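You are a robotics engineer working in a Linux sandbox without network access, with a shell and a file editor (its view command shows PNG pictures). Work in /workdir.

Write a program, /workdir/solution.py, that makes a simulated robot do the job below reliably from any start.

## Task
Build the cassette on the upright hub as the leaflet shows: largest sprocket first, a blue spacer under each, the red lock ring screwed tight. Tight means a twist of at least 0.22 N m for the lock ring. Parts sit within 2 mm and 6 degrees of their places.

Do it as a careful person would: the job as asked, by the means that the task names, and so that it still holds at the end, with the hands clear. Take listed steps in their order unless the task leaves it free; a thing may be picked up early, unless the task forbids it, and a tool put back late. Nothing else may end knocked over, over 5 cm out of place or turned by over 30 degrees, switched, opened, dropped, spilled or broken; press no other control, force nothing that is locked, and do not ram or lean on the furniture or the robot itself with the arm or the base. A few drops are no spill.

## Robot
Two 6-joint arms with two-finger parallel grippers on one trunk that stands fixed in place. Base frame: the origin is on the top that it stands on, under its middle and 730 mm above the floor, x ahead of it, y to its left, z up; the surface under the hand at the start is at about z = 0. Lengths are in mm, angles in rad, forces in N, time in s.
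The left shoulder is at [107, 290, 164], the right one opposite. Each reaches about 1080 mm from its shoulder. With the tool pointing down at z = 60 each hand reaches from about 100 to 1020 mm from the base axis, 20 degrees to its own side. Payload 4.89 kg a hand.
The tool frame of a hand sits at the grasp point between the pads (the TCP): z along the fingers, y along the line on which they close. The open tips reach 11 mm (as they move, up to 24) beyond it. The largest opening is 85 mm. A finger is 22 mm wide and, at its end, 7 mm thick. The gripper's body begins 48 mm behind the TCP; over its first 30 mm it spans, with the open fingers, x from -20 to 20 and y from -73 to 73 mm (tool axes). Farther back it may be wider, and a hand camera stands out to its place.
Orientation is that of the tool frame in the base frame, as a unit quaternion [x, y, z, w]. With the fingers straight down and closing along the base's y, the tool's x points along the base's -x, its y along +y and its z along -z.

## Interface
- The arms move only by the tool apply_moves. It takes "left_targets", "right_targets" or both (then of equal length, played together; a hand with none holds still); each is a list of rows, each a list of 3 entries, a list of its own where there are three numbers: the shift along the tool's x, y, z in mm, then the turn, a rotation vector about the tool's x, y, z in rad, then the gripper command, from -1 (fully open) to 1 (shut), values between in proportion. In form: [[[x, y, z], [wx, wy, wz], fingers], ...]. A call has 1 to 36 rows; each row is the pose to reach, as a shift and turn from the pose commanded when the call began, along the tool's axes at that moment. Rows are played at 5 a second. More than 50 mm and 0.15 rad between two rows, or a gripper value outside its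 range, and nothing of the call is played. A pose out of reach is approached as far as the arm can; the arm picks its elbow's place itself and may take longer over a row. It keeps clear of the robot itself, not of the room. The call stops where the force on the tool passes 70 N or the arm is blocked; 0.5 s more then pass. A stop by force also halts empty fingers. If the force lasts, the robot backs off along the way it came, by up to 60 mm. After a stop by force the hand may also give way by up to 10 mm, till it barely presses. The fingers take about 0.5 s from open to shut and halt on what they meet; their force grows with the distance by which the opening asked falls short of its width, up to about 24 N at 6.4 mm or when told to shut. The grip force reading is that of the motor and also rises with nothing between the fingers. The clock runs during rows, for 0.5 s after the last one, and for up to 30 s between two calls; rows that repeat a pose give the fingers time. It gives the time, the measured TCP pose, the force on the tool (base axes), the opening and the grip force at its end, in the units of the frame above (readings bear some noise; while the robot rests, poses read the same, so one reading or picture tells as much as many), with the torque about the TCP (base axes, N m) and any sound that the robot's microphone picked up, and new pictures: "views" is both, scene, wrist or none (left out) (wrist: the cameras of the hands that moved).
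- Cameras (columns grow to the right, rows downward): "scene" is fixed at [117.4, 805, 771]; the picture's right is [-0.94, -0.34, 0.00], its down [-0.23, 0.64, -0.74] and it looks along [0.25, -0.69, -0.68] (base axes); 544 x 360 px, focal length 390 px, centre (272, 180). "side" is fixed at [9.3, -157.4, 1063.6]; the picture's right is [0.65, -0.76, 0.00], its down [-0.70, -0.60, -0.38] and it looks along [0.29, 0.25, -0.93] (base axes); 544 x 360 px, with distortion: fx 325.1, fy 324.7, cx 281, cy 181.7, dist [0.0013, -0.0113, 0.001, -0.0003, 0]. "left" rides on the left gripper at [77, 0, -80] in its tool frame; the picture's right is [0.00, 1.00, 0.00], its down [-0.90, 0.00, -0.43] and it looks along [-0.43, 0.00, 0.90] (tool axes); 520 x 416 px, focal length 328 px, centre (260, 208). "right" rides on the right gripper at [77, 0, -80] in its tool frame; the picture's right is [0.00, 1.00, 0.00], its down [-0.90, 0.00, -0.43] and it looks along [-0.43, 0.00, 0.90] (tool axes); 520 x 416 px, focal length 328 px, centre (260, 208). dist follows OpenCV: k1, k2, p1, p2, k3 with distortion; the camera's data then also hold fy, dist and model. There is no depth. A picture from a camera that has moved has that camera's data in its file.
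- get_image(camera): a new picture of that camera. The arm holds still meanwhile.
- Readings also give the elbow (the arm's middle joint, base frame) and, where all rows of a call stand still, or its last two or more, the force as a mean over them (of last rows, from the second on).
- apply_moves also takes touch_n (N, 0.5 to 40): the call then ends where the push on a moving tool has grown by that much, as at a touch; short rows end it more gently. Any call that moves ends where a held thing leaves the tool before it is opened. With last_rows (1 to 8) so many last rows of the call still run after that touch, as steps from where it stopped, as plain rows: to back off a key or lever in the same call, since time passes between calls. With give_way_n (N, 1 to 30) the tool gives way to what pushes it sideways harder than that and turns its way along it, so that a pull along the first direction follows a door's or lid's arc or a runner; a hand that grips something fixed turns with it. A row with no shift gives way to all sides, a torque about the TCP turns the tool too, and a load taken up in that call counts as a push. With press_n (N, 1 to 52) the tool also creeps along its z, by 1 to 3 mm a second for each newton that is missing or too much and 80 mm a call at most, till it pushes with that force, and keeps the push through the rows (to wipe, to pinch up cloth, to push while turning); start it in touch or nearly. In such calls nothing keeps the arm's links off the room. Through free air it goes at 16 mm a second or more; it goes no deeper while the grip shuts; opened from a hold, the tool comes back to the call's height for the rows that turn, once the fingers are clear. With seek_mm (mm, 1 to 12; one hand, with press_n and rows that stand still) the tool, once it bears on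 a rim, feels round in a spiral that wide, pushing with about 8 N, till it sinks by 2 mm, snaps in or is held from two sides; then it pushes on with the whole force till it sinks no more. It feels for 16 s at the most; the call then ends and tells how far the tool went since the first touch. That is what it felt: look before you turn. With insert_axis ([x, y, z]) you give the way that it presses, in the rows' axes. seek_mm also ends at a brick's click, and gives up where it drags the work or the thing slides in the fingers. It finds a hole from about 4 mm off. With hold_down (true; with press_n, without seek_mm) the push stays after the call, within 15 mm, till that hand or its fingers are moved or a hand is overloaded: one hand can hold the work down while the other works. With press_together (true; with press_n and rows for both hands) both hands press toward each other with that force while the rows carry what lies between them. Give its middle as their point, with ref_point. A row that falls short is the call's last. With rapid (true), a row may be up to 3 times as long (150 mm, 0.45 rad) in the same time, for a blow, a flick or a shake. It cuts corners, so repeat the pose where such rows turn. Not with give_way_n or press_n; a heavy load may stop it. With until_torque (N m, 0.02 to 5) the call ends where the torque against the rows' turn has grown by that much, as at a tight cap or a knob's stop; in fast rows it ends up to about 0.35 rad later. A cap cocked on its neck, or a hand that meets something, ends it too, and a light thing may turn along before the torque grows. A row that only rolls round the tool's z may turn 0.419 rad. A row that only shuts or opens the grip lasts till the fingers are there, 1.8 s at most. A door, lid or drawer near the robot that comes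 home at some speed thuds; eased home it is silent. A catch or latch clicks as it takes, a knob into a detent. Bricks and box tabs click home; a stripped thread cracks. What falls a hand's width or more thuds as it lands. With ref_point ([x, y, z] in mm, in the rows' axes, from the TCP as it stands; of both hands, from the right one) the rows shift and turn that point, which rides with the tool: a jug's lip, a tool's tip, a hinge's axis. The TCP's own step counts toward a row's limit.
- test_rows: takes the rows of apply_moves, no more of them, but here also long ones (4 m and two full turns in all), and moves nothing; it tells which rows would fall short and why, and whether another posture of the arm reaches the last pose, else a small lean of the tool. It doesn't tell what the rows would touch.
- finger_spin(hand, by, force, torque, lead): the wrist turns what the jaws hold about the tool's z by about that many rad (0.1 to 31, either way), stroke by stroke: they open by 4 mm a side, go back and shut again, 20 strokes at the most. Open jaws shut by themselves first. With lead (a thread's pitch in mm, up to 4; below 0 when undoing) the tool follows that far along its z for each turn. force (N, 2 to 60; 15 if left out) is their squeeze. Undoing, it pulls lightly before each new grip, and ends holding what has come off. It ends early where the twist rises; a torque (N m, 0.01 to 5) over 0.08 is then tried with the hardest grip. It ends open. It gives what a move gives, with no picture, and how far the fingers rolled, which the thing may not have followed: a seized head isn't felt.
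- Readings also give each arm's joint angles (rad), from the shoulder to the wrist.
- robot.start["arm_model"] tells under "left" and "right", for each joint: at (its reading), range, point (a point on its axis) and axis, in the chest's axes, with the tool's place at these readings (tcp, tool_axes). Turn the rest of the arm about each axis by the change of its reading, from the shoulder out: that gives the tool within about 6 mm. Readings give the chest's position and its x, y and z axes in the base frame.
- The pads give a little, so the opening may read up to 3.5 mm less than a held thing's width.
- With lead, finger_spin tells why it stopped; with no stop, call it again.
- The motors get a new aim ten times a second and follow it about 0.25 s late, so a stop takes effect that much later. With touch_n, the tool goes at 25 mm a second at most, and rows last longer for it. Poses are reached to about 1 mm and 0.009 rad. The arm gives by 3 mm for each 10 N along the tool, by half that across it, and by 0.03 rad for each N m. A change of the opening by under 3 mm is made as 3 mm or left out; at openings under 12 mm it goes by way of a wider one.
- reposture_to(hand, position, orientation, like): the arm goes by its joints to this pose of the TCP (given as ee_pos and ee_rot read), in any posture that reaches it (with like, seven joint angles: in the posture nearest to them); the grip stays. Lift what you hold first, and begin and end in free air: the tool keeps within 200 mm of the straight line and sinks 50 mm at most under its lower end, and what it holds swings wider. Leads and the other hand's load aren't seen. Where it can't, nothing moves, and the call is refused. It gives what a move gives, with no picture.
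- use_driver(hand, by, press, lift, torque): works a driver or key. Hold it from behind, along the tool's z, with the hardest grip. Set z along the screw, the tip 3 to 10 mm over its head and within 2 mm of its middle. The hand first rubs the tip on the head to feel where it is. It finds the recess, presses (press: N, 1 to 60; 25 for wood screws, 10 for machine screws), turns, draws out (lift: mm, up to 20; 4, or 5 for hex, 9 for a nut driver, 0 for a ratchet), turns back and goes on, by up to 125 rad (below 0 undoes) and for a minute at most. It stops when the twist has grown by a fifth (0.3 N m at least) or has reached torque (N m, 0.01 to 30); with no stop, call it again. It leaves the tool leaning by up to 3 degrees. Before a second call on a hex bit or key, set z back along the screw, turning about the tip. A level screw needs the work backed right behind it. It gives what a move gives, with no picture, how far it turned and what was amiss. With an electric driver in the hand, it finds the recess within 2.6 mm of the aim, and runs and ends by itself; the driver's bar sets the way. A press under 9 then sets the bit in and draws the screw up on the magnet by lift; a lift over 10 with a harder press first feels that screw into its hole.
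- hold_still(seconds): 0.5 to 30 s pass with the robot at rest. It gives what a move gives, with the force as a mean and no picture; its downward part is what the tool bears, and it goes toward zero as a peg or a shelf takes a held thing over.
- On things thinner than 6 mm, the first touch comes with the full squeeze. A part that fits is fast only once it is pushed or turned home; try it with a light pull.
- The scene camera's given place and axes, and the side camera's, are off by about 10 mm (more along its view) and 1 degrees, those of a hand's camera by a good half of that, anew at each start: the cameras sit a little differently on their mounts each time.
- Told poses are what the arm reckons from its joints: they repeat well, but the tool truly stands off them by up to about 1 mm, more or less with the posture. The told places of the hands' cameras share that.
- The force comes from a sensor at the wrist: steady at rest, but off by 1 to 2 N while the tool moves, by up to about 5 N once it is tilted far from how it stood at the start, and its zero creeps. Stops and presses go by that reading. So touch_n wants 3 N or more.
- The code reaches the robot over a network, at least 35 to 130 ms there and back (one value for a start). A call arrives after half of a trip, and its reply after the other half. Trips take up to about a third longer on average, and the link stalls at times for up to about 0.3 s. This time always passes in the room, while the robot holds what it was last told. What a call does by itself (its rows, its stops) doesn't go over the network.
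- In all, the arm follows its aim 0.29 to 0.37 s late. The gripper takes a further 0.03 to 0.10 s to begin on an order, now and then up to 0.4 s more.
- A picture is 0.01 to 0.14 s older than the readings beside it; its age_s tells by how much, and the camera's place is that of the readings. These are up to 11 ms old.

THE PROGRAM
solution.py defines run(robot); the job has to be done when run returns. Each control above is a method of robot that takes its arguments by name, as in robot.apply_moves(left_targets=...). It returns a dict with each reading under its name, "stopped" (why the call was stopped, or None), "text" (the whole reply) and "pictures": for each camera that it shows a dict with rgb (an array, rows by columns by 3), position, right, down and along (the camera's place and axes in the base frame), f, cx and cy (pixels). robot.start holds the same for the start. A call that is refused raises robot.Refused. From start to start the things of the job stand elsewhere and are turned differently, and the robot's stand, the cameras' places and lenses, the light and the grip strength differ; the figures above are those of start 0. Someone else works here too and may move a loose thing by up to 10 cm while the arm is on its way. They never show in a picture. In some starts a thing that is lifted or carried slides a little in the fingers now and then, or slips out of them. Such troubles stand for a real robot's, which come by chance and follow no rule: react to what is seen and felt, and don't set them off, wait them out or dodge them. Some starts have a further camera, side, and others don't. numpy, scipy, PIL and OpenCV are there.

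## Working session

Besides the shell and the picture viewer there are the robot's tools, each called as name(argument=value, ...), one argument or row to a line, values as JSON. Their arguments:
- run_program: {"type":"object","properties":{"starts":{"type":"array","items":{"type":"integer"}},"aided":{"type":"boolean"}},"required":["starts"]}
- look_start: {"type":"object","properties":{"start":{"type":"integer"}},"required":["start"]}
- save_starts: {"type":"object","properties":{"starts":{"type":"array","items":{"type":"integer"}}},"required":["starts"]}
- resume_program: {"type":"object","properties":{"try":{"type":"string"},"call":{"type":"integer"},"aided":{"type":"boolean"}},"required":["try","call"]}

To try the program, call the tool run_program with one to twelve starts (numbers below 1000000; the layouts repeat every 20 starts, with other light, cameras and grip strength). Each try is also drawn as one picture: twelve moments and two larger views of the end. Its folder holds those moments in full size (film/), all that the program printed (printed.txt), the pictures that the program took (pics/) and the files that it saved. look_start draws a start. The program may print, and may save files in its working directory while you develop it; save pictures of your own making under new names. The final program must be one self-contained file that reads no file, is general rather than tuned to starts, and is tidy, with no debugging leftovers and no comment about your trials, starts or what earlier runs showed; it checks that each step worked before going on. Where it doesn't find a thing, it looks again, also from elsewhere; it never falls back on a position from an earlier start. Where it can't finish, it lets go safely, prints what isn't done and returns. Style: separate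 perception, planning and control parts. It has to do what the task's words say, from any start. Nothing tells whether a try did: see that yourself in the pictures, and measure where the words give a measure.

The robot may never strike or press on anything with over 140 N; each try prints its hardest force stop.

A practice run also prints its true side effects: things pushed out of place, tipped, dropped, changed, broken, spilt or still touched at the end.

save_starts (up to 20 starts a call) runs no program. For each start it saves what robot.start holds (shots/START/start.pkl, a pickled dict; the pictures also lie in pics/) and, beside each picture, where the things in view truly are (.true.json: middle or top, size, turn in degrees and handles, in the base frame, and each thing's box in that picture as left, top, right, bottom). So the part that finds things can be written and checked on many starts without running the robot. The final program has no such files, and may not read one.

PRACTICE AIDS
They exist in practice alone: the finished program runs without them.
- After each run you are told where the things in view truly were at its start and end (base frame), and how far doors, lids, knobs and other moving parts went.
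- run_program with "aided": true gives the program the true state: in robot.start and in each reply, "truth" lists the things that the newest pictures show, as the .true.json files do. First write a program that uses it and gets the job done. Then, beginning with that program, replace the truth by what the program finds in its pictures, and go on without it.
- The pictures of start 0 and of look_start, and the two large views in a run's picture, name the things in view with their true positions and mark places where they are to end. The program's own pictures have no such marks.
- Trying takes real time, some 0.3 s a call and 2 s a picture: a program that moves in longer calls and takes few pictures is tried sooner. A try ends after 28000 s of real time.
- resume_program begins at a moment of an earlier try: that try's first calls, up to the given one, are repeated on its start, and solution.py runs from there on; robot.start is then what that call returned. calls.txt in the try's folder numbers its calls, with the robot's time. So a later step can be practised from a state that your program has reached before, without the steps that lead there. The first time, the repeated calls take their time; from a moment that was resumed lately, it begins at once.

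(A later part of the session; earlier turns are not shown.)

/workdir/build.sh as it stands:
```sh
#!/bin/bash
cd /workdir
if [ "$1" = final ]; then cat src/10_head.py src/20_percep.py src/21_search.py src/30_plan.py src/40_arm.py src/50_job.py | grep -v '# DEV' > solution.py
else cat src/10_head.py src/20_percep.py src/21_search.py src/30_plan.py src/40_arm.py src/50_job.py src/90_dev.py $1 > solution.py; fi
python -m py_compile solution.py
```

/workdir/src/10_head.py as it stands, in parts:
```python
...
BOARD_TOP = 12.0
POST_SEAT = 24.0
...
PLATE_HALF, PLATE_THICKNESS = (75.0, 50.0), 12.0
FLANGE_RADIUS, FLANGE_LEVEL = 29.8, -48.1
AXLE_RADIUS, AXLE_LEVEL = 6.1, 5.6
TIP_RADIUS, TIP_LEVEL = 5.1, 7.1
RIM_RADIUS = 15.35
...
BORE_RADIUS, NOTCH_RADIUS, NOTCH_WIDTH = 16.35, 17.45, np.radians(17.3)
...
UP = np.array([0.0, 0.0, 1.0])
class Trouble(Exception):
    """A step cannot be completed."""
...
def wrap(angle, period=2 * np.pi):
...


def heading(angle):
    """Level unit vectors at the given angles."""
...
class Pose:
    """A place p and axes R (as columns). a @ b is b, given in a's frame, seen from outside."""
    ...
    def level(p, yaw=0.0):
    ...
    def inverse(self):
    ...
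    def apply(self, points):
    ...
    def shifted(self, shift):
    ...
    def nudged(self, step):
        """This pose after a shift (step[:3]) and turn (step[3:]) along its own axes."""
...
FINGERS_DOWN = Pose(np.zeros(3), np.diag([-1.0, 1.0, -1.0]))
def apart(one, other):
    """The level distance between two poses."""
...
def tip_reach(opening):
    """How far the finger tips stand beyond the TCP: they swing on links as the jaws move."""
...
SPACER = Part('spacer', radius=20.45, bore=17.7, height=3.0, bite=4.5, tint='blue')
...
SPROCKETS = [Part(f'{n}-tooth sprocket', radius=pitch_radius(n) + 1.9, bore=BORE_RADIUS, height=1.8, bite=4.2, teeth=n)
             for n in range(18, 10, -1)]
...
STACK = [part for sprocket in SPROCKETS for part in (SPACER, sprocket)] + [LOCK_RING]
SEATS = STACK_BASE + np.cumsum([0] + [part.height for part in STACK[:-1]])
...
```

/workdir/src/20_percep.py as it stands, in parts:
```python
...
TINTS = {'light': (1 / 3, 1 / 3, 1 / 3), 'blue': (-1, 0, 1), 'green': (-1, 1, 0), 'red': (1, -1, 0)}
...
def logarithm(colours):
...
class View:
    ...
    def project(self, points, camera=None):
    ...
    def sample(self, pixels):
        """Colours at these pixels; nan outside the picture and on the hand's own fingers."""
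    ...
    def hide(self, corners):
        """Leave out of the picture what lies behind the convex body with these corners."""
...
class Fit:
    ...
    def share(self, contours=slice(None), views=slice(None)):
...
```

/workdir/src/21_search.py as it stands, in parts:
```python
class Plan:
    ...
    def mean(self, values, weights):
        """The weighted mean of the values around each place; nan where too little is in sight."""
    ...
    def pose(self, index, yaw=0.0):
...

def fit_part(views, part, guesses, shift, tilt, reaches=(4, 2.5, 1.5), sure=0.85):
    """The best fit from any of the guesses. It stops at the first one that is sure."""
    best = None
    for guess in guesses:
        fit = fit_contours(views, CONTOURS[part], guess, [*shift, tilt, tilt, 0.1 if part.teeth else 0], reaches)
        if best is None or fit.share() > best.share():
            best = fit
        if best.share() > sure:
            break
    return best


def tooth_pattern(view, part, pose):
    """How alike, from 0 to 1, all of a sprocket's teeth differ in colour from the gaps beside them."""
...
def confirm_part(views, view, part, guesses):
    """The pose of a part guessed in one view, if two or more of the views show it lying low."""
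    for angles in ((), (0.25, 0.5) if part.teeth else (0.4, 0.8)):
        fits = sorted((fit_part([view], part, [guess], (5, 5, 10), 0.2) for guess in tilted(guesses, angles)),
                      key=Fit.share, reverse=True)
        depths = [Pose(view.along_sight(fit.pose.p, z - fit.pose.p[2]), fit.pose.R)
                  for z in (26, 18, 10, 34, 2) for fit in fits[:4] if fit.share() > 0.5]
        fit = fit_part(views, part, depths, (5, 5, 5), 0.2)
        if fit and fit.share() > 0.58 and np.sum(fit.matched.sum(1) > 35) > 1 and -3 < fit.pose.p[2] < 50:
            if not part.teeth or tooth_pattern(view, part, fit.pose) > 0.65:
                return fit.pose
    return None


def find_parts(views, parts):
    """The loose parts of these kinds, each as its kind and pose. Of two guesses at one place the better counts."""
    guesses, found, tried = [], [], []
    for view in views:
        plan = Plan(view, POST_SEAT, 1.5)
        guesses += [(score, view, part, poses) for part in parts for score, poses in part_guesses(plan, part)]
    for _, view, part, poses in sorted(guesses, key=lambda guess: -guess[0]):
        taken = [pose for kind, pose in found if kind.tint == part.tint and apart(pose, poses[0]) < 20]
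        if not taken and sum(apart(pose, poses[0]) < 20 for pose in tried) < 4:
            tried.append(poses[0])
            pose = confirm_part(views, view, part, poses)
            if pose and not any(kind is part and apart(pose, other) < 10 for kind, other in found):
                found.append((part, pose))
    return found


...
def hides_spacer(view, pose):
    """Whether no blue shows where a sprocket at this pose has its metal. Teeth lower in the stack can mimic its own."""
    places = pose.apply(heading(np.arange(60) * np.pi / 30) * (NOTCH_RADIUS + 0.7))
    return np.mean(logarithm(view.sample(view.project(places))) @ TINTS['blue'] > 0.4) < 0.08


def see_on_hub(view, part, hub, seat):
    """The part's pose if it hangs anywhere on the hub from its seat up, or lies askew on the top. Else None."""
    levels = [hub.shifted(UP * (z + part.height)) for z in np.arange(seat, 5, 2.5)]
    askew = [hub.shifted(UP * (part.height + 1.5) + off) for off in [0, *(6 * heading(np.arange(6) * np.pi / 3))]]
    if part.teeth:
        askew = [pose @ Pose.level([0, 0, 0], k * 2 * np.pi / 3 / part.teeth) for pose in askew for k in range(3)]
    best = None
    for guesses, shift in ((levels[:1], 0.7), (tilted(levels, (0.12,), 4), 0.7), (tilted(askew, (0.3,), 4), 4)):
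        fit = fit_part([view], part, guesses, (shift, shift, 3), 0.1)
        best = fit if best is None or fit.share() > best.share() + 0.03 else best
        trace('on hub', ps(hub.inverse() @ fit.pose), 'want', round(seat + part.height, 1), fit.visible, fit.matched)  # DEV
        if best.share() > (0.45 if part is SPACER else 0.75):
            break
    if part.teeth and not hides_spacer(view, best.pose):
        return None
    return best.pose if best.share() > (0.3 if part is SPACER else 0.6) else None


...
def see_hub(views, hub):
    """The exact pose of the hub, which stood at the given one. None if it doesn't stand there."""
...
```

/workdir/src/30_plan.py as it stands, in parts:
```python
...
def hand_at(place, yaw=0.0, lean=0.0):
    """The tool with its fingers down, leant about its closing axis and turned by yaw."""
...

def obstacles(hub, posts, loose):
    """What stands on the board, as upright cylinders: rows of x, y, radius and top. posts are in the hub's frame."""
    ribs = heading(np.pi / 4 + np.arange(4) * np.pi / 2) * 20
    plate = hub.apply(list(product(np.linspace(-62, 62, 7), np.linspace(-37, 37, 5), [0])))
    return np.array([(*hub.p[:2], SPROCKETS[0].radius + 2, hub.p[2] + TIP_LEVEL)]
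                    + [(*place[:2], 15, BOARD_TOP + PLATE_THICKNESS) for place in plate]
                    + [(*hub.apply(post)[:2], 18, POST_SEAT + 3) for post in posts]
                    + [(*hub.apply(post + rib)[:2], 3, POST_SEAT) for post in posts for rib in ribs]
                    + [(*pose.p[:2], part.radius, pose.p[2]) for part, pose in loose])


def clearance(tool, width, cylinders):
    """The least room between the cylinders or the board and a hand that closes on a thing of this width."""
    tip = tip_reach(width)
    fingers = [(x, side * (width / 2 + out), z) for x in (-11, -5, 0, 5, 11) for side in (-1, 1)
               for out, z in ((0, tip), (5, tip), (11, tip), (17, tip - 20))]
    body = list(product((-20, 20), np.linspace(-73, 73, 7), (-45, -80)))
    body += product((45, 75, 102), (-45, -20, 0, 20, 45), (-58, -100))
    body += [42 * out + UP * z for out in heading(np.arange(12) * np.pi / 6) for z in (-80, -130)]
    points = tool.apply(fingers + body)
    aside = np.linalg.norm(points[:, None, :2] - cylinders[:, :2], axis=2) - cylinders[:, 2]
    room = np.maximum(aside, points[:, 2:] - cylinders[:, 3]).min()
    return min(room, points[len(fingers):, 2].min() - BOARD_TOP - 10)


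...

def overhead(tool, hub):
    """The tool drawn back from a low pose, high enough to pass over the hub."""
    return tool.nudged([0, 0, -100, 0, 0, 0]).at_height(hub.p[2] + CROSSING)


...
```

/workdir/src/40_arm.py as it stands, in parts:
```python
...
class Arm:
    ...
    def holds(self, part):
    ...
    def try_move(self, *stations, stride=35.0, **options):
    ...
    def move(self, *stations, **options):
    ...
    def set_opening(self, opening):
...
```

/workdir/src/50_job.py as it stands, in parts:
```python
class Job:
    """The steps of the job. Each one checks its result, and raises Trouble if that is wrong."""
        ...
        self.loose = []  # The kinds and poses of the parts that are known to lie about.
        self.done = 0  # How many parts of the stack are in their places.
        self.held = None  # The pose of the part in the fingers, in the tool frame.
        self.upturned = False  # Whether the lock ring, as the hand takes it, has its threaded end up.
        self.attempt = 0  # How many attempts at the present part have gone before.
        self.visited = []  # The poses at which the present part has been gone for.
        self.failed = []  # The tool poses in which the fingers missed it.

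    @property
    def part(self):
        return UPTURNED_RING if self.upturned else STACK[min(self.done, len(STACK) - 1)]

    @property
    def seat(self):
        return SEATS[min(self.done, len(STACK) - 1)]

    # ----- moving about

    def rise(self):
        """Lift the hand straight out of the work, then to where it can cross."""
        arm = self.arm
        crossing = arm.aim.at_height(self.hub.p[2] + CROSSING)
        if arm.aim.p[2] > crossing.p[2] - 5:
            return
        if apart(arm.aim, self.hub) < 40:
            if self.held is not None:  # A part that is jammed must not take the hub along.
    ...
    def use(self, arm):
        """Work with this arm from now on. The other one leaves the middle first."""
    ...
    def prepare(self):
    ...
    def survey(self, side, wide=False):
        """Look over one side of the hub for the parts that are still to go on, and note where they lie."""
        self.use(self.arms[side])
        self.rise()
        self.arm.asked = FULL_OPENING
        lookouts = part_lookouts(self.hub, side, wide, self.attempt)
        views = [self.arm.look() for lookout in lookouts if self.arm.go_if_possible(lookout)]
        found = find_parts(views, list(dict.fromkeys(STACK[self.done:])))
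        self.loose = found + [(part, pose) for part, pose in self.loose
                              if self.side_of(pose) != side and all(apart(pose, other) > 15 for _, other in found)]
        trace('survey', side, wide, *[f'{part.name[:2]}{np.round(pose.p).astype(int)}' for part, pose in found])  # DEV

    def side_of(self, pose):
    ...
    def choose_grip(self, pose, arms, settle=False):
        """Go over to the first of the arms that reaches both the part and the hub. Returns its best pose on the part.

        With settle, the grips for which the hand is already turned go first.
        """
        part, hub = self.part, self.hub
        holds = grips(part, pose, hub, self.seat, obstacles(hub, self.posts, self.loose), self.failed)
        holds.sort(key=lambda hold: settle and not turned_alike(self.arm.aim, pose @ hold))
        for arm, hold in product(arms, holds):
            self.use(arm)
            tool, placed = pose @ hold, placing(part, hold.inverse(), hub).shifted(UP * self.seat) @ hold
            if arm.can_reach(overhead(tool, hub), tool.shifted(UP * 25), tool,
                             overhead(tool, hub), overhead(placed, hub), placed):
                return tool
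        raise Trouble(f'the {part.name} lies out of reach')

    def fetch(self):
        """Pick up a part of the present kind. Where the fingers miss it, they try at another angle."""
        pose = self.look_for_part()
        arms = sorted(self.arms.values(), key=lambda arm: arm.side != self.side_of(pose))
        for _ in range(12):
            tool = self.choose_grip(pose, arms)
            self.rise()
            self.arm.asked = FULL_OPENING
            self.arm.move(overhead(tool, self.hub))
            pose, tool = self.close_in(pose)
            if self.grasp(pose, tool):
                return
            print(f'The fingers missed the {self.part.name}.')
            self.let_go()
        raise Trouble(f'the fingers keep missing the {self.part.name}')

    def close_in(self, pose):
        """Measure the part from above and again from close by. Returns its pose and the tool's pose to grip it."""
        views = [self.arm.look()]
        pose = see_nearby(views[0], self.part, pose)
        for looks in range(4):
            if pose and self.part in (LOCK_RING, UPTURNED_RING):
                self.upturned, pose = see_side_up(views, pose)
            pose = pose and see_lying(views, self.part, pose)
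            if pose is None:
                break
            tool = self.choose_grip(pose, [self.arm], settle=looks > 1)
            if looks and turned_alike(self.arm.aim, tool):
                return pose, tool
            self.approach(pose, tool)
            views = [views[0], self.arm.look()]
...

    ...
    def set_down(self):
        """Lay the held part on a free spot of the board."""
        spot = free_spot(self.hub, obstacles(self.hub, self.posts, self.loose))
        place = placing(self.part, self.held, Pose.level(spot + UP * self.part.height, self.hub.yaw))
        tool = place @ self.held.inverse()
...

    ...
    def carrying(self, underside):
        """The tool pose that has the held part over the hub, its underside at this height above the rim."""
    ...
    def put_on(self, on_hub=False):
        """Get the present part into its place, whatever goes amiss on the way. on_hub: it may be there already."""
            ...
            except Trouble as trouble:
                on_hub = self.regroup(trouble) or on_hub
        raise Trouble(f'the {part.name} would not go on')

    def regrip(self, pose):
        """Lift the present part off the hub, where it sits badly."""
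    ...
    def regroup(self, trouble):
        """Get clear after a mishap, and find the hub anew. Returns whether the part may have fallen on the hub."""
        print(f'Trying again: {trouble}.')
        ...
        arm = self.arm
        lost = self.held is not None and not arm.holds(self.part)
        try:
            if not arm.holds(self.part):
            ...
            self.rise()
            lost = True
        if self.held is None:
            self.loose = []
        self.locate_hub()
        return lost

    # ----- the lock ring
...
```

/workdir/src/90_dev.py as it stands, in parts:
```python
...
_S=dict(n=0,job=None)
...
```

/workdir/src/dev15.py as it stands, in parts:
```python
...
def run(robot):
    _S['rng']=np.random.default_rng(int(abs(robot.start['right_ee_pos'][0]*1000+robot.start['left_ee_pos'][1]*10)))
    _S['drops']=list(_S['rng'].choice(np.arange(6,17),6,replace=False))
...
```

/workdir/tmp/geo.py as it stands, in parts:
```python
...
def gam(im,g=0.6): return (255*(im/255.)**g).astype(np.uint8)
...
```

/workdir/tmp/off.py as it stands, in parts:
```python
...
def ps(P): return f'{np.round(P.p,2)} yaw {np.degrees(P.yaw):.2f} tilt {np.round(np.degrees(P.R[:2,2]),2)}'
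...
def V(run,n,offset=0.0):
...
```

View /workdir/tmp/a.png

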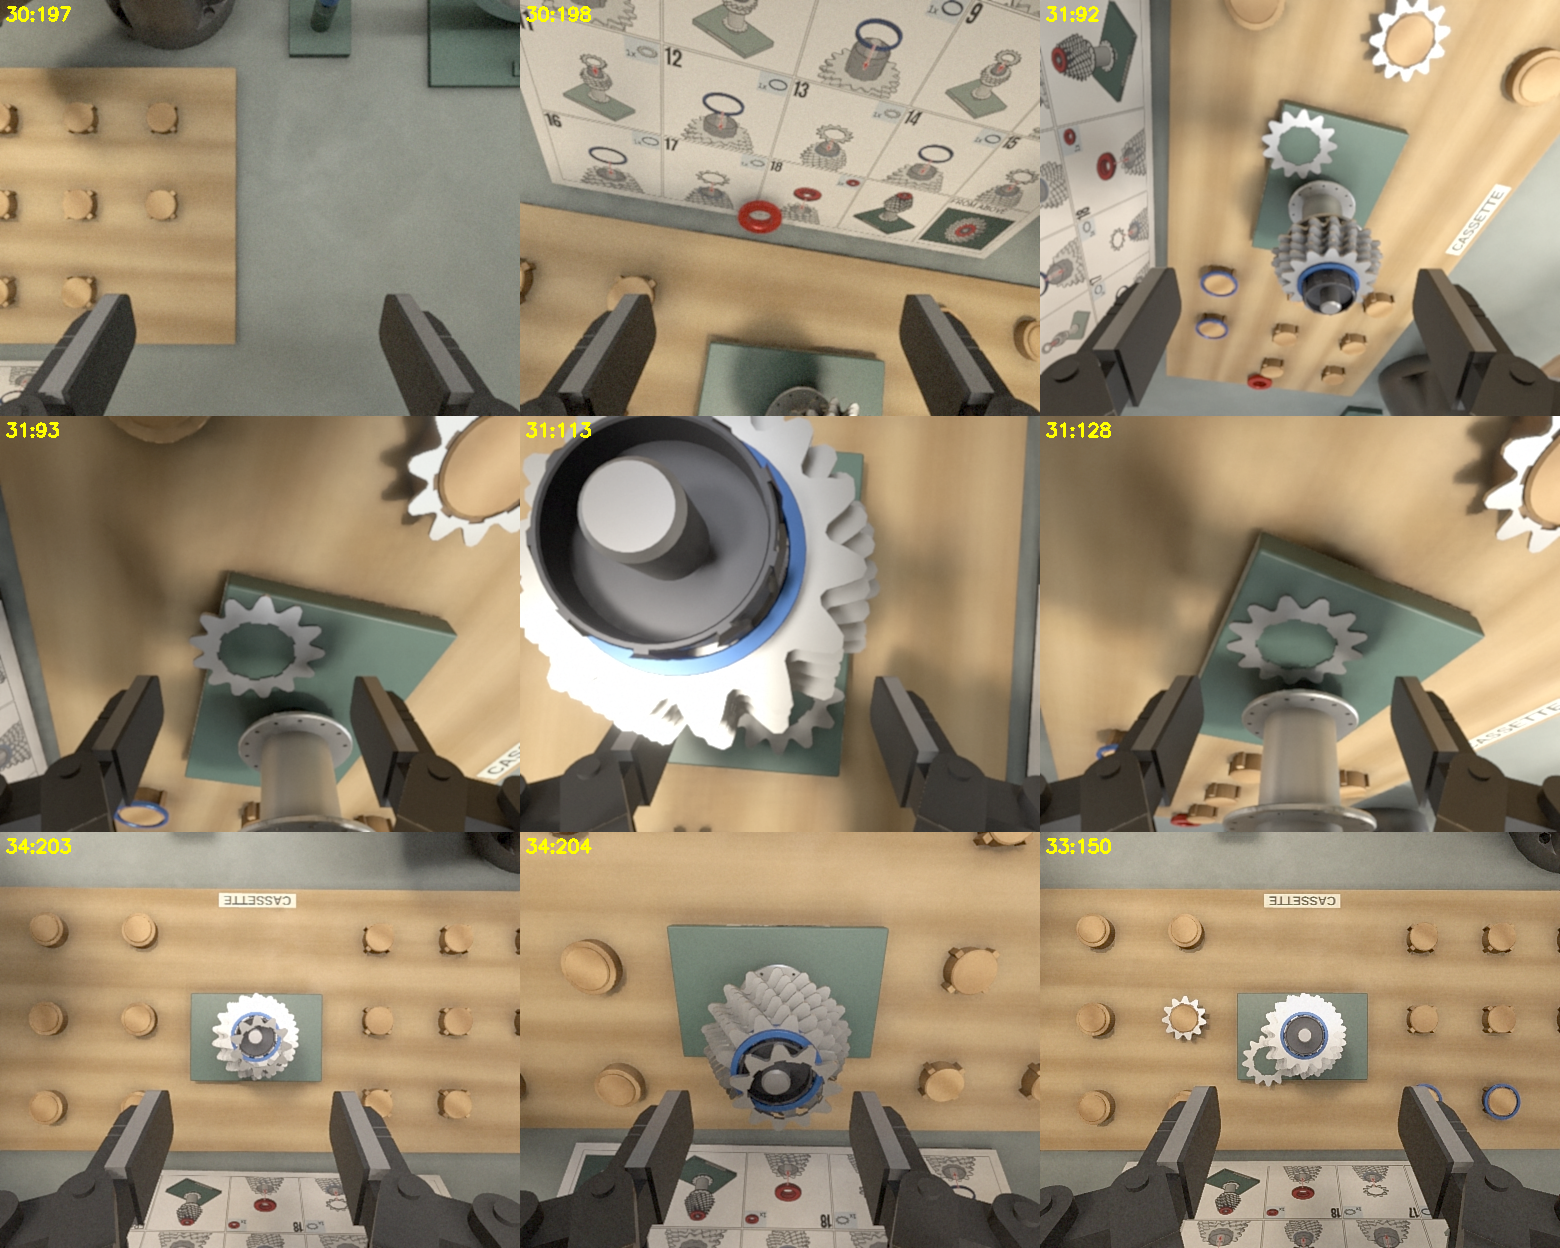

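```bash
cd /workdir; rm -rf old/src_v2c; cp -r src old/src_v2c; python - <<'E'
s=open('/workdir/src/10_head.py').read()
s=s.replace('''FLANGE_RADIUS, FLANGE_LEVEL = 29.8, -48.1
''','''FLANGE_RADIUS, FLANGE_LEVEL = 29.8, -48.1
BARREL_RADIUS, LOWER_FLANGE_LEVEL = 17.0, -95.0
''')
open('/workdir/src/10_head.py','w').write(s)

s=open('/workdir/src/21_search.py').read()
s=s.replace('''def find_parts(views, parts):
    """The loose parts of these kinds, each as its kind and pose. Of two guesses at one place the better counts."""
    guesses, found, tried = [], [], []
    for view in views:
''','''def hide_hub(view, hub):
    """Leave the hub and its cassette out of the picture, so that a part counts as hidden behind them, not as absent."""
    cassette = (SPROCKETS[-1].radius, STACK_TOP), (SPROCKETS[0].radius, SEATS[1]), (FLANGE_RADIUS, FLANGE_LEVEL)
    barrel = (BARREL_RADIUS, FLANGE_LEVEL), (BARREL_RADIUS, LOWER_FLANGE_LEVEL)
    for circles in (cassette, barrel, [(FLANGE_RADIUS, LOWER_FLANGE_LEVEL)]):
        view.hide(hub.apply(np.vstack([heading(np.arange(24) * np.pi / 12) * radius + UP * z for radius, z in circles])))


def find_parts(views, parts, hub):
    """The loose parts of these kinds, each as its kind and pose. Of two guesses at one place the better counts."""
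    guesses, found, tried = [], [], []
    for view in views:
        hide_hub(view, hub)
''')
s=s.replace('''    askew = [hub.shifted(UP * (part.height + 1.5) + off) for off in [0, *(6 * heading(np.arange(6) * np.pi / 3))]]
''','''    offsets = [0, *(5 * heading(np.arange(6) * np.pi / 3)), *(9 * heading(np.arange(12) * np.pi / 6))]
    askew = [hub.shifted(UP * (part.height + 1) + offset) for offset in offsets]
''')
open('/workdir/src/21_search.py','w').write(s)
s=open('/workdir/src/50_job.py').read()
s=s.replace("find_parts(views, list(dict.fromkeys(STACK[self.done:])))","find_parts(views, list(dict.fromkeys(STACK[self.done:])), self.hub)")
open('/workdir/src/50_job.py','w').write(s)
E
cat > tmp/a.py <<'E'
import re,time
trace=lambda *a:None
exec(open('tmp/off.py').read())
for s in (31,33):
    run=f'runs/043_start{s}'
    rows=[(int(m[1]),m[2],m[3],m[4]) for m in re.finditer(r'#11 v(\d+)\] survey (\w+) (\w+)(.*)',open(run+'/trace.txt').read())]
    for n,side,wide,found in rows[:14]:
        vs=[V(run,k) for k in range(n-(5 if wide=='True' else 2),n+1)]; hub=Pose(**vs[0].extra['hub'])
        f=find_parts(vs,list(dict.fromkeys(STACK[11:])),hub)
        print(s,n,side,wide,'was',re.findall(r'13\[.*?\]',found),'now',[f'{p.name[:2]}{np.round(q.p).astype(int)}t{q.tilt:.2f}' for p,q in f if apart(q,hub)<100],flush=True)
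ims=[]
for s,n in ((31,92),(31,93),(31,115)):
    v=V(f'runs/043_start{s}',n); hide_hub(v,Pose(**v.extra['hub'])); im=gam(v.rgb,.7).copy(); im[...,0][v.hidden>0]//=2; ims.append(im)
cv2.imwrite('tmp/a.png',np.hstack(ims)[...,::-1])
E
cat > tmp/b.py <<'E'
import time
trace=print
exec(open('tmp/off.py').read())
v=V('runs/043_start34',204); hub=see_hub([v],Pose(**v.extra['hub'])); t=time.process_time()
p=see_on_hub(v,STACK[15],hub,SEATS[15]); print(p and ps(p),time.process_time()-t)
v=V('runs/043_start30',198); hub=Pose(**v.extra['hub'])
for p,y in (([460.5,147.3,41.6],-168),([459,148.1,44.1],-162)):
    tool=hand_at(p,np.radians(y),.62); print(ps(tool@FINGERS_DOWN),clearance(tool,54,obstacles(hub,[],[])))
E
(OMP_NUM_THREADS=1 python tmp/b.py > tmp/b.txt 2>&1 &  OMP_NUM_THREADS=1 timeout 550 python tmp/a.py; wait); cat tmp/b.txt
```

```text
31 91 right False was ['13[366  50  28]'] now ['13[366  50  28]t0.01']
31 117 right False was [] now ['13[354  59  27]t0.01']
31 120 left False was [] now []
31 126 right True was ['13[354  58  28]'] now ['12[355  55  34]t0.26']
31 139 right False was [] now ['13[355  59  28]t0.01']
31 142 left False was [] now []
31 148 right True was [] now ['12[355  58  28]t0.15']
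31 154 left True was [] now ['13[354  59  27]t0.01']
31 158 right False was [] now ['13[355  59  27]t0.01']
31 161 left False was [] now []
31 167 right True was ['13[355  59  29]'] now ['12[355  58  28]t0.17']
31 173 left True was ['13[354  59  26]'] now ['13[354  59  27]t0.02']
31 181 right False was [] now ['12[355  58  26]t0.17']
31 184 left False was [] now []
33 103 right False was ['13[367  49  27]'] now ['13[367  49  27]t0.01']
33 124 right False was ['13[364  56  26]'] now ['13[364  56  26]t0.01']
33 134 right False was ['13[363  55  27]'] now ['13[363  55  27]t0.02']
33 137 left False was [] now []
33 143 right True was ['13[363  55  29]'] now ['13[363  55  28]t0.00']
33 149 left True was [] now ['13[362  55  27]t0.03']
33 153 right False was [] now ['13[363  55  26]t0.02']
33 156 left False was [] now []
33 162 right True was ['13[363  55  28]'] now ['12[363  52  31]t0.19']
33 168 left True was [] now ['13[362  55  26]t0.00']
33 172 right False was ['13[363  56  25]'] now ['13[363  56  25]t0.01']
33 175 left False was [] now []
33 181 right True was ['13[363  55  28]'] now ['13[363  55  28]t0.02']
33 187 left True was ['13[362  55  27]'] now ['13[362  55  27]t0.02']
hub [335.39  94.44 132.87] yaw -90.41 tilt [-0.01  0.01] [48 36 48 48 72] [48  8 48 21 23]
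on hub [ 0.27 -0.62  1.72] yaw 1.21 tilt [ 2.21 -1.51] want 1.4 [[61 27]] [[30 11]]
on hub [-0.28 -0.05  1.06] yaw 1.14 tilt [2.39 5.95] want 1.4 [[59 27]] [[29 14]]
on hub [-4.2   9.44  1.24] yaw 1.15 tilt [-1.19 13.37] want 1.4 [[60 28]] [[36 17]]
[344.86  98.58 134.11] yaw -89.25 tilt [13.38  1.09] 2.2878898249999997
[460.5 147.3  41.6] yaw -168.00 tilt [-32.56  -6.92] -11.983607081019446
[459.  148.1  44.1] yaw -162.00 tilt [-31.66 -10.29] -13.290835211759966
```

View /workdir/tmp/a.png

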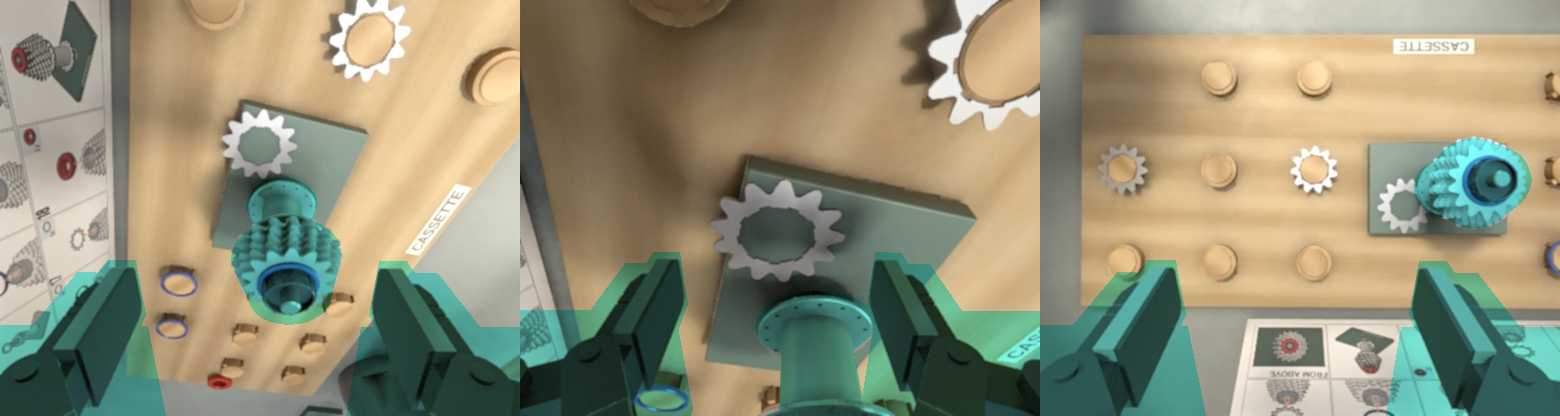

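```bash
cd /workdir; python - <<'E'
s=open('/workdir/src/21_search.py').read()
s=s.replace('''    """The pose of a part guessed in one view, if two or more of the views show it lying low."""''','''    """The fit of a part guessed in one view, if two or more of the views show it lying low."""''')
s=s.replace('''            if not part.teeth or tooth_pattern(view, part, fit.pose) > 0.65:
                return fit.pose
    return None
''','''            if not part.teeth or tooth_pattern(view, part, fit.pose) > 0.65:
                return fit
    return None


def count_teeth(views, part, fit):
    """The kind and pose of a fitted part. A half hidden sprocket may fit better with one tooth more or less."""
    fits = {part: fit}
    for kind in SPROCKETS:
        if abs(kind.teeth - part.teeth) == 1 and fit.share() < 0.85:
            guesses = [Pose.level(fit.pose.p), Pose(fit.pose.p, fit.pose.R)]
            fits[kind] = fit_part(views, kind, tooth_turns(kind, guesses), (5, 5, 5), 0.2)
    best = max(fits, key=lambda kind: fits[kind].share() + 0.03 * (kind is part))
    return best, fits[best].pose
''')
s=s.replace('''            pose = confirm_part(views, view, part, poses)
            if pose and not any(kind is part and apart(pose, other) < 10 for kind, other in found):
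                found.append((part, pose))
''','''            fit = confirm_part(views, view, part, poses)
            if fit and not any(kind.tint == part.tint and apart(fit.pose, other) < 10 for kind, other in found):
                found.append(count_teeth(views, part, fit))
''')
s=s.replace('''def fit_part(views, part,''','''def tooth_turns(part, poses):
    """The poses; for a sprocket, also each of them turned by a third and by two thirds of a tooth."""
    return [pose @ Pose.level([0, 0, 0], angle) for pose in poses
            for angle in (np.arange(3) * 2 * np.pi / 3 / part.teeth if part.teeth else [0])]


def fit_part(views, part,''')
s=s.replace('''    askew = [hub.shifted(UP * (part.height + 1) + offset) for offset in offsets]
    if part.teeth:
        askew = [pose @ Pose.level([0, 0, 0], k * 2 * np.pi / 3 / part.teeth) for pose in askew for k in range(3)]
''','''    askew = tooth_turns(part, [hub.shifted(UP * (part.height + 1) + offset) for offset in offsets])
''')
s=s.replace("guesses = [Pose.level(fit.pose.p), Pose(fit.pose.p, fit.pose.R)]\n            fits[kind] = fit_part(views, kind, tooth_turns(kind, guesses), (5, 5, 5), 0.2)","fits[kind] = fit_part(views, kind, tooth_turns(kind, [Pose.level(fit.pose.p), fit.pose]), (5, 5, 5), 0.2)")
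open('/workdir/src/21_search.py','w').write(s)

s=open('/workdir/src/30_plan.py').read()
old=s[s.index('def obstacles('):s.index('def clearance(')]
new='''def obstacles(hub, done, posts, loose):
    """What stands on the board, as upright cylinders: rows of x, y, radius and top. posts are in the hub's frame."""
    ribs = heading(np.pi / 4 + np.arange(4) * np.pi / 2) * 20
    plate = hub.apply(list(product(np.linspace(-62, 62, 7), np.linspace(-37, 37, 5), [0])))
    steps = [(FLANGE_RADIUS, FLANGE_LEVEL), (NOTCH_RADIUS, 0), (AXLE_RADIUS, TIP_LEVEL)]
    steps += [(part.radius, seat + part.height) for part, seat in zip(STACK[:done], SEATS)]
    return np.array([(*hub.p[:2], radius + 2, hub.p[2] + level) for radius, level in steps]
                    + [(*place[:2], 15, BOARD_TOP + PLATE_THICKNESS) for place in plate]
                    + [(*hub.apply(post)[:2], 18, POST_SEAT + 3) for post in posts]
                    + [(*hub.apply(post + rib)[:2], 3, POST_SEAT) for post in posts for rib in ribs]
                    + [(*pose.p[:2], part.radius, pose.p[2]) for part, pose in loose])


'''
s=s.replace(old,new)
s=s.replace('''def overhead(tool, hub):''','''def is_hemmed_in(part, pose, hub):
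    """Whether a thin part lies flat on the plate, too near the hub for the upright hand that it then needs."""
    return part.height < 4 and pose.tilt < 0.1 and apart(pose, hub) < 72


def dragging(part, pose, hub):
    """The tool's pose with a corner of the shut fingers in a part's bore, and the shift that draws it off the hub."""
    local = hub.inverse().apply(pose.p)
    outward = np.arctan2(*(pose.p - hub.p)[1::-1])
    corner = np.r_[pose.p[:2], BOARD_TOP + PLATE_THICKNESS] + (part.bore - 7) * heading(outward)
    tool = hand_at(corner, np.clip(wrap(outward + np.pi), -3, 3), -0.3).nudged([-11, 0, -tip_reach(0), 0, 0, 0])
    return tool, hub.R[:, 0] * (np.copysign(np.sqrt(95 ** 2 - local[1] ** 2), local[0]) - local[0])


def overhead(tool, hub):''')
open('/workdir/src/30_plan.py','w').write(s)

s=open('/workdir/src/50_job.py').read()
s=s.replace("obstacles(hub, self.posts, self.loose)","self.obstacles").replace("obstacles(self.hub, self.posts, self.loose)","self.obstacles")
s=s.replace('''    # ----- moving about
''','''    @property
    def obstacles(self):
        return obstacles(self.hub, self.done, self.posts, self.loose)

    # ----- moving about
''')
s=s.replace('''        arms = sorted(self.arms.values(), key=lambda arm: arm.side != self.side_of(pose))
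        for _ in range(12):
            tool = self.choose_grip(pose, arms)
''','''        arms = sorted(self.arms.values(), key=lambda arm: arm.side != self.side_of(pose))
        for _ in range(12):
            if is_hemmed_in(self.part, pose, self.hub):
                self.drag_out(pose)
                raise Trouble(f'the {self.part.name} had to be drawn away from the hub first')
            tool = self.choose_grip(pose, arms)
''')
s=s.replace('''    def close_in(self, pose):''','''    def drag_out(self, pose):
        """Hook the finger tips into the bore of a part that lies on the plate, and draw it toward the plate's end."""
        self.use(self.arms[self.side_of(pose)])
        self.rise()
        arm, (tool, shift) = self.arm, dragging(self.part, pose, self.hub)
        arm.asked = 0
        arm.move(overhead(tool, self.hub).shifted(shift))
        arm.move(tool.shifted(shift + UP * 30), tool.shifted(UP * 8), stride=10, touch_n=6)
        arm.try_move(tool.shifted(UP * -2), stride=1.5, touch_n=4)
        trace('hook', ps(pose), np.round(arm.pose.p - tool.p, 1), arm.force, np.round(shift))  # DEV
        arm.try_move(arm.pose.shifted(shift), stride=4, touch_n=9)
        trace('dragged', np.round(arm.pose.p - tool.p, 1), arm.force)  # DEV

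    def close_in(self, pose):''')
open('/workdir/src/50_job.py','w').write(s)
E
cat > tmp/b.py <<'E'
import re
L=[]
trace=lambda *a:None
exec(open('tmp/off.py').read())
hub=Pose.level([335,95,132.8],-np.pi/2); cyl=obstacles(hub,15,[],[]); cyl=cyl[cyl[:,3]>50]
for d,a in product((40,55,70),(0,-40,-90,-140,179)):
    pose=Pose.level(hub.p*[1,1,0]+d*heading(np.radians(a))+UP*26); t,sh=dragging(SPROCKETS[5],pose,hub)
    cam=t.shifted(sh).apply(list(product((45,102),(-45,45),(-58,-100))))
    print(d,a,round(clearance(t,0,cyl),1),np.round(sh),'cam',np.round(cam[cam[:,0].argmax()]))
def metal(view,pose):
    l=logarithm(view.sample(view.project(pose.apply(heading(np.arange(60)*np.pi/30)*18.15))))
    li=l@TINTS['light']; return np.mean(l@TINTS['blue']>.4).round(2), np.mean(li<np.nanpercentile(li,75)-.6).round(2)
hs=hides_spacer
def hides_spacer(view,pose): L.append((fit_part([view],part,[pose],(.1,.1,.1),0,(1.5,)).share(),apart(pose,hub),*metal(view,pose),tooth_pattern(view,part,pose))); return True
v=V('runs/043_start34',204); hub=see_hub([v],Pose(**v.extra['hub'])); part=STACK[15]; see_on_hub(v,part,hub,SEATS[15]); print('TRUE',np.round(L[-1],2))
for run in sorted(glob.glob('runs/042_*')):
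    ns=sorted({(int(m[1]),int(m[2])) for m in re.finditer(r'#(\d+) v(\d+)\] on hub',open(run+'/trace.txt').read())})
    for k,n in ns:
        if k not in (8,10,12,14): continue
        v=V(run,n); hub=see_hub([v],Pose(**v.extra['hub'])); part=STACK[k+1]
        see_on_hub(v,part,hub,SEATS[k+1])
        if L[-1][0]>.5 and L[-1][2]<.2: print(run[-6:],k+1,np.round(L[-1],2),flush=True)
E
(OMP_NUM_THREADS=1 timeout 560 python tmp/b.py > tmp/b.txt 2>&1 &  OMP_NUM_THREADS=1 timeout 550 python tmp/a.py | grep -o "now.*" | sort | uniq -c | cut -c1-40 | awk '{print $3}' | cut -c1-4 | sort | uniq -c; wait); cat tmp/b.txt
```

```text
     20 ['13
      1 []
40 0 -12.6 [  0. -86.   0.] cam [513. -18. 116.]
40 -40 -12.1 [  0. -64.   0.] cam [496. -46. 116.]
40 -90 -12.1 [  0. -55.   0.] cam [380. -66.  93.]
40 -140 -12.1 [  0. -64.   0.] cam [283. -72.  93.]
40 179 -12.1 [-0. 85. -0.] cam [230. 227.  93.]
55 0 2.3 [  0. -77.   0.] cam [528. -10. 116.]
55 -40 2.9 [  0. -50.   0.] cam [508. -41. 116.]
55 -90 2.9 [  0. -40.   0.] cam [380. -66.  93.]
55 -140 2.9 [  0. -50.   0.] cam [271. -67.  93.]
55 179 2.9 [-0. 77. -0.] cam [215. 219.  93.]
70 0 17.1 [  0. -64.   0.] cam [543.   4. 116.]
70 -40 17.9 [  0. -33.   0.] cam [519. -34. 116.]
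70 -90 17.9 [  0. -25.   0.] cam [380. -66.  93.]
70 -140 17.9 [  0. -33.   0.] cam [260. -60.  93.]
70 179 17.9 [-0. 63. -0.] cam [200. 205.  93.]
TRUE [ 0.58 10.33  0.03  0.25  0.62]
123459 11 [0.5  8.26 0.12 0.48 0.23]
rt2011 13 [0.53 6.15 0.1  0.33 0.66]
rt3013 9 [0.52 0.57 0.18 0.22 0.08]
t60017 11 [0.54 9.91 0.15 0.43 0.66]
t70018 13 [0.52 5.58 0.13 0.33 0.47]
```

```bash
cd /workdir; python - <<'E'
s=open('/workdir/src/30_plan.py').read()
s=s.replace("(part.bore - 7) * heading(outward)","(part.bore - 4.5) * heading(outward)").replace("-3, 3), -0.3).nudged","-3, 3), -0.4).nudged")
open('/workdir/src/30_plan.py','w').write(s)
s=open('/workdir/src/21_search.py').read()
s=s.replace("> 0.4) < 0.08","> 0.4) < 0.07").replace("(0.3 if part is SPACER else 0.6) else None","(0.3 if part is SPACER else 0.52) else None")
open('/workdir/src/21_search.py','w').write(s)
s=open('/workdir/src/50_job.py').read()
s=s.replace('''                on_hub = self.regroup(trouble) or on_hub
''','''                self.regroup(trouble)
                # The hub and the board are searched by turns, but no spacer is fetched while one may be on the hub.
                on_hub = self.held is None and (part is SPACER or not on_hub)
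''')
s=s.replace('''        """Get clear after a mishap, and find the hub anew. Returns whether the part may have fallen on the hub."""''','''        """Get clear after a mishap, and find the hub anew."""''')
s=s.replace('''        lost = self.held is not None and not arm.holds(self.part)
''','').replace('''            lost = True
''','').replace('''        return lost
''','')
open('/workdir/src/50_job.py','w').write(s)
E
cat > src/dev16.py <<'E'
_line_up=Job.line_up
def _dropping(self):
    rng=_S['rng']
    if self.done in _S['drops']:
        mode=_S['drops'].pop(self.done); arm=self.arm; a=rng.uniform(0,2*np.pi)
        if mode=='top':
            arm.move(self.carrying(36),self.carrying(rng.uniform(10,25)).shifted(rng.uniform(3,9)*heading(a)))
        else:
            a=rng.choice([-1,1])*np.pi/2+rng.uniform(-.8,.8); d=self.part.radius+rng.uniform(24,34)
            arm.move(self.carrying(36),self.carrying(30).shifted(d*heading(a)))
        trace('DROP',mode,self.part.name,np.round((arm.pose@self.held).p))
        asked=arm.asked; arm.set_opening(self.part.width+10); arm.move(arm.aim.shifted(UP*25)); arm.set_opening(asked)
    _line_up(self)
Job.line_up=_dropping
def _build(self):
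    self.prepare()
    for k in range(6): self.put_on(); trace('PLACED',self.done)
Job.build=_build
_run=run
def run(robot):
    _S['rng']=np.random.default_rng(int(abs(robot.start['right_ee_pos'][0]*1000+robot.start['left_ee_pos'][1]*10)))
    _S['drops']={k:_S['rng'].choice(['top','foot','foot']) for k in range(1,6)}
    _run(robot)
E
./build.sh src/dev16.py
```

```text
(no output)
```

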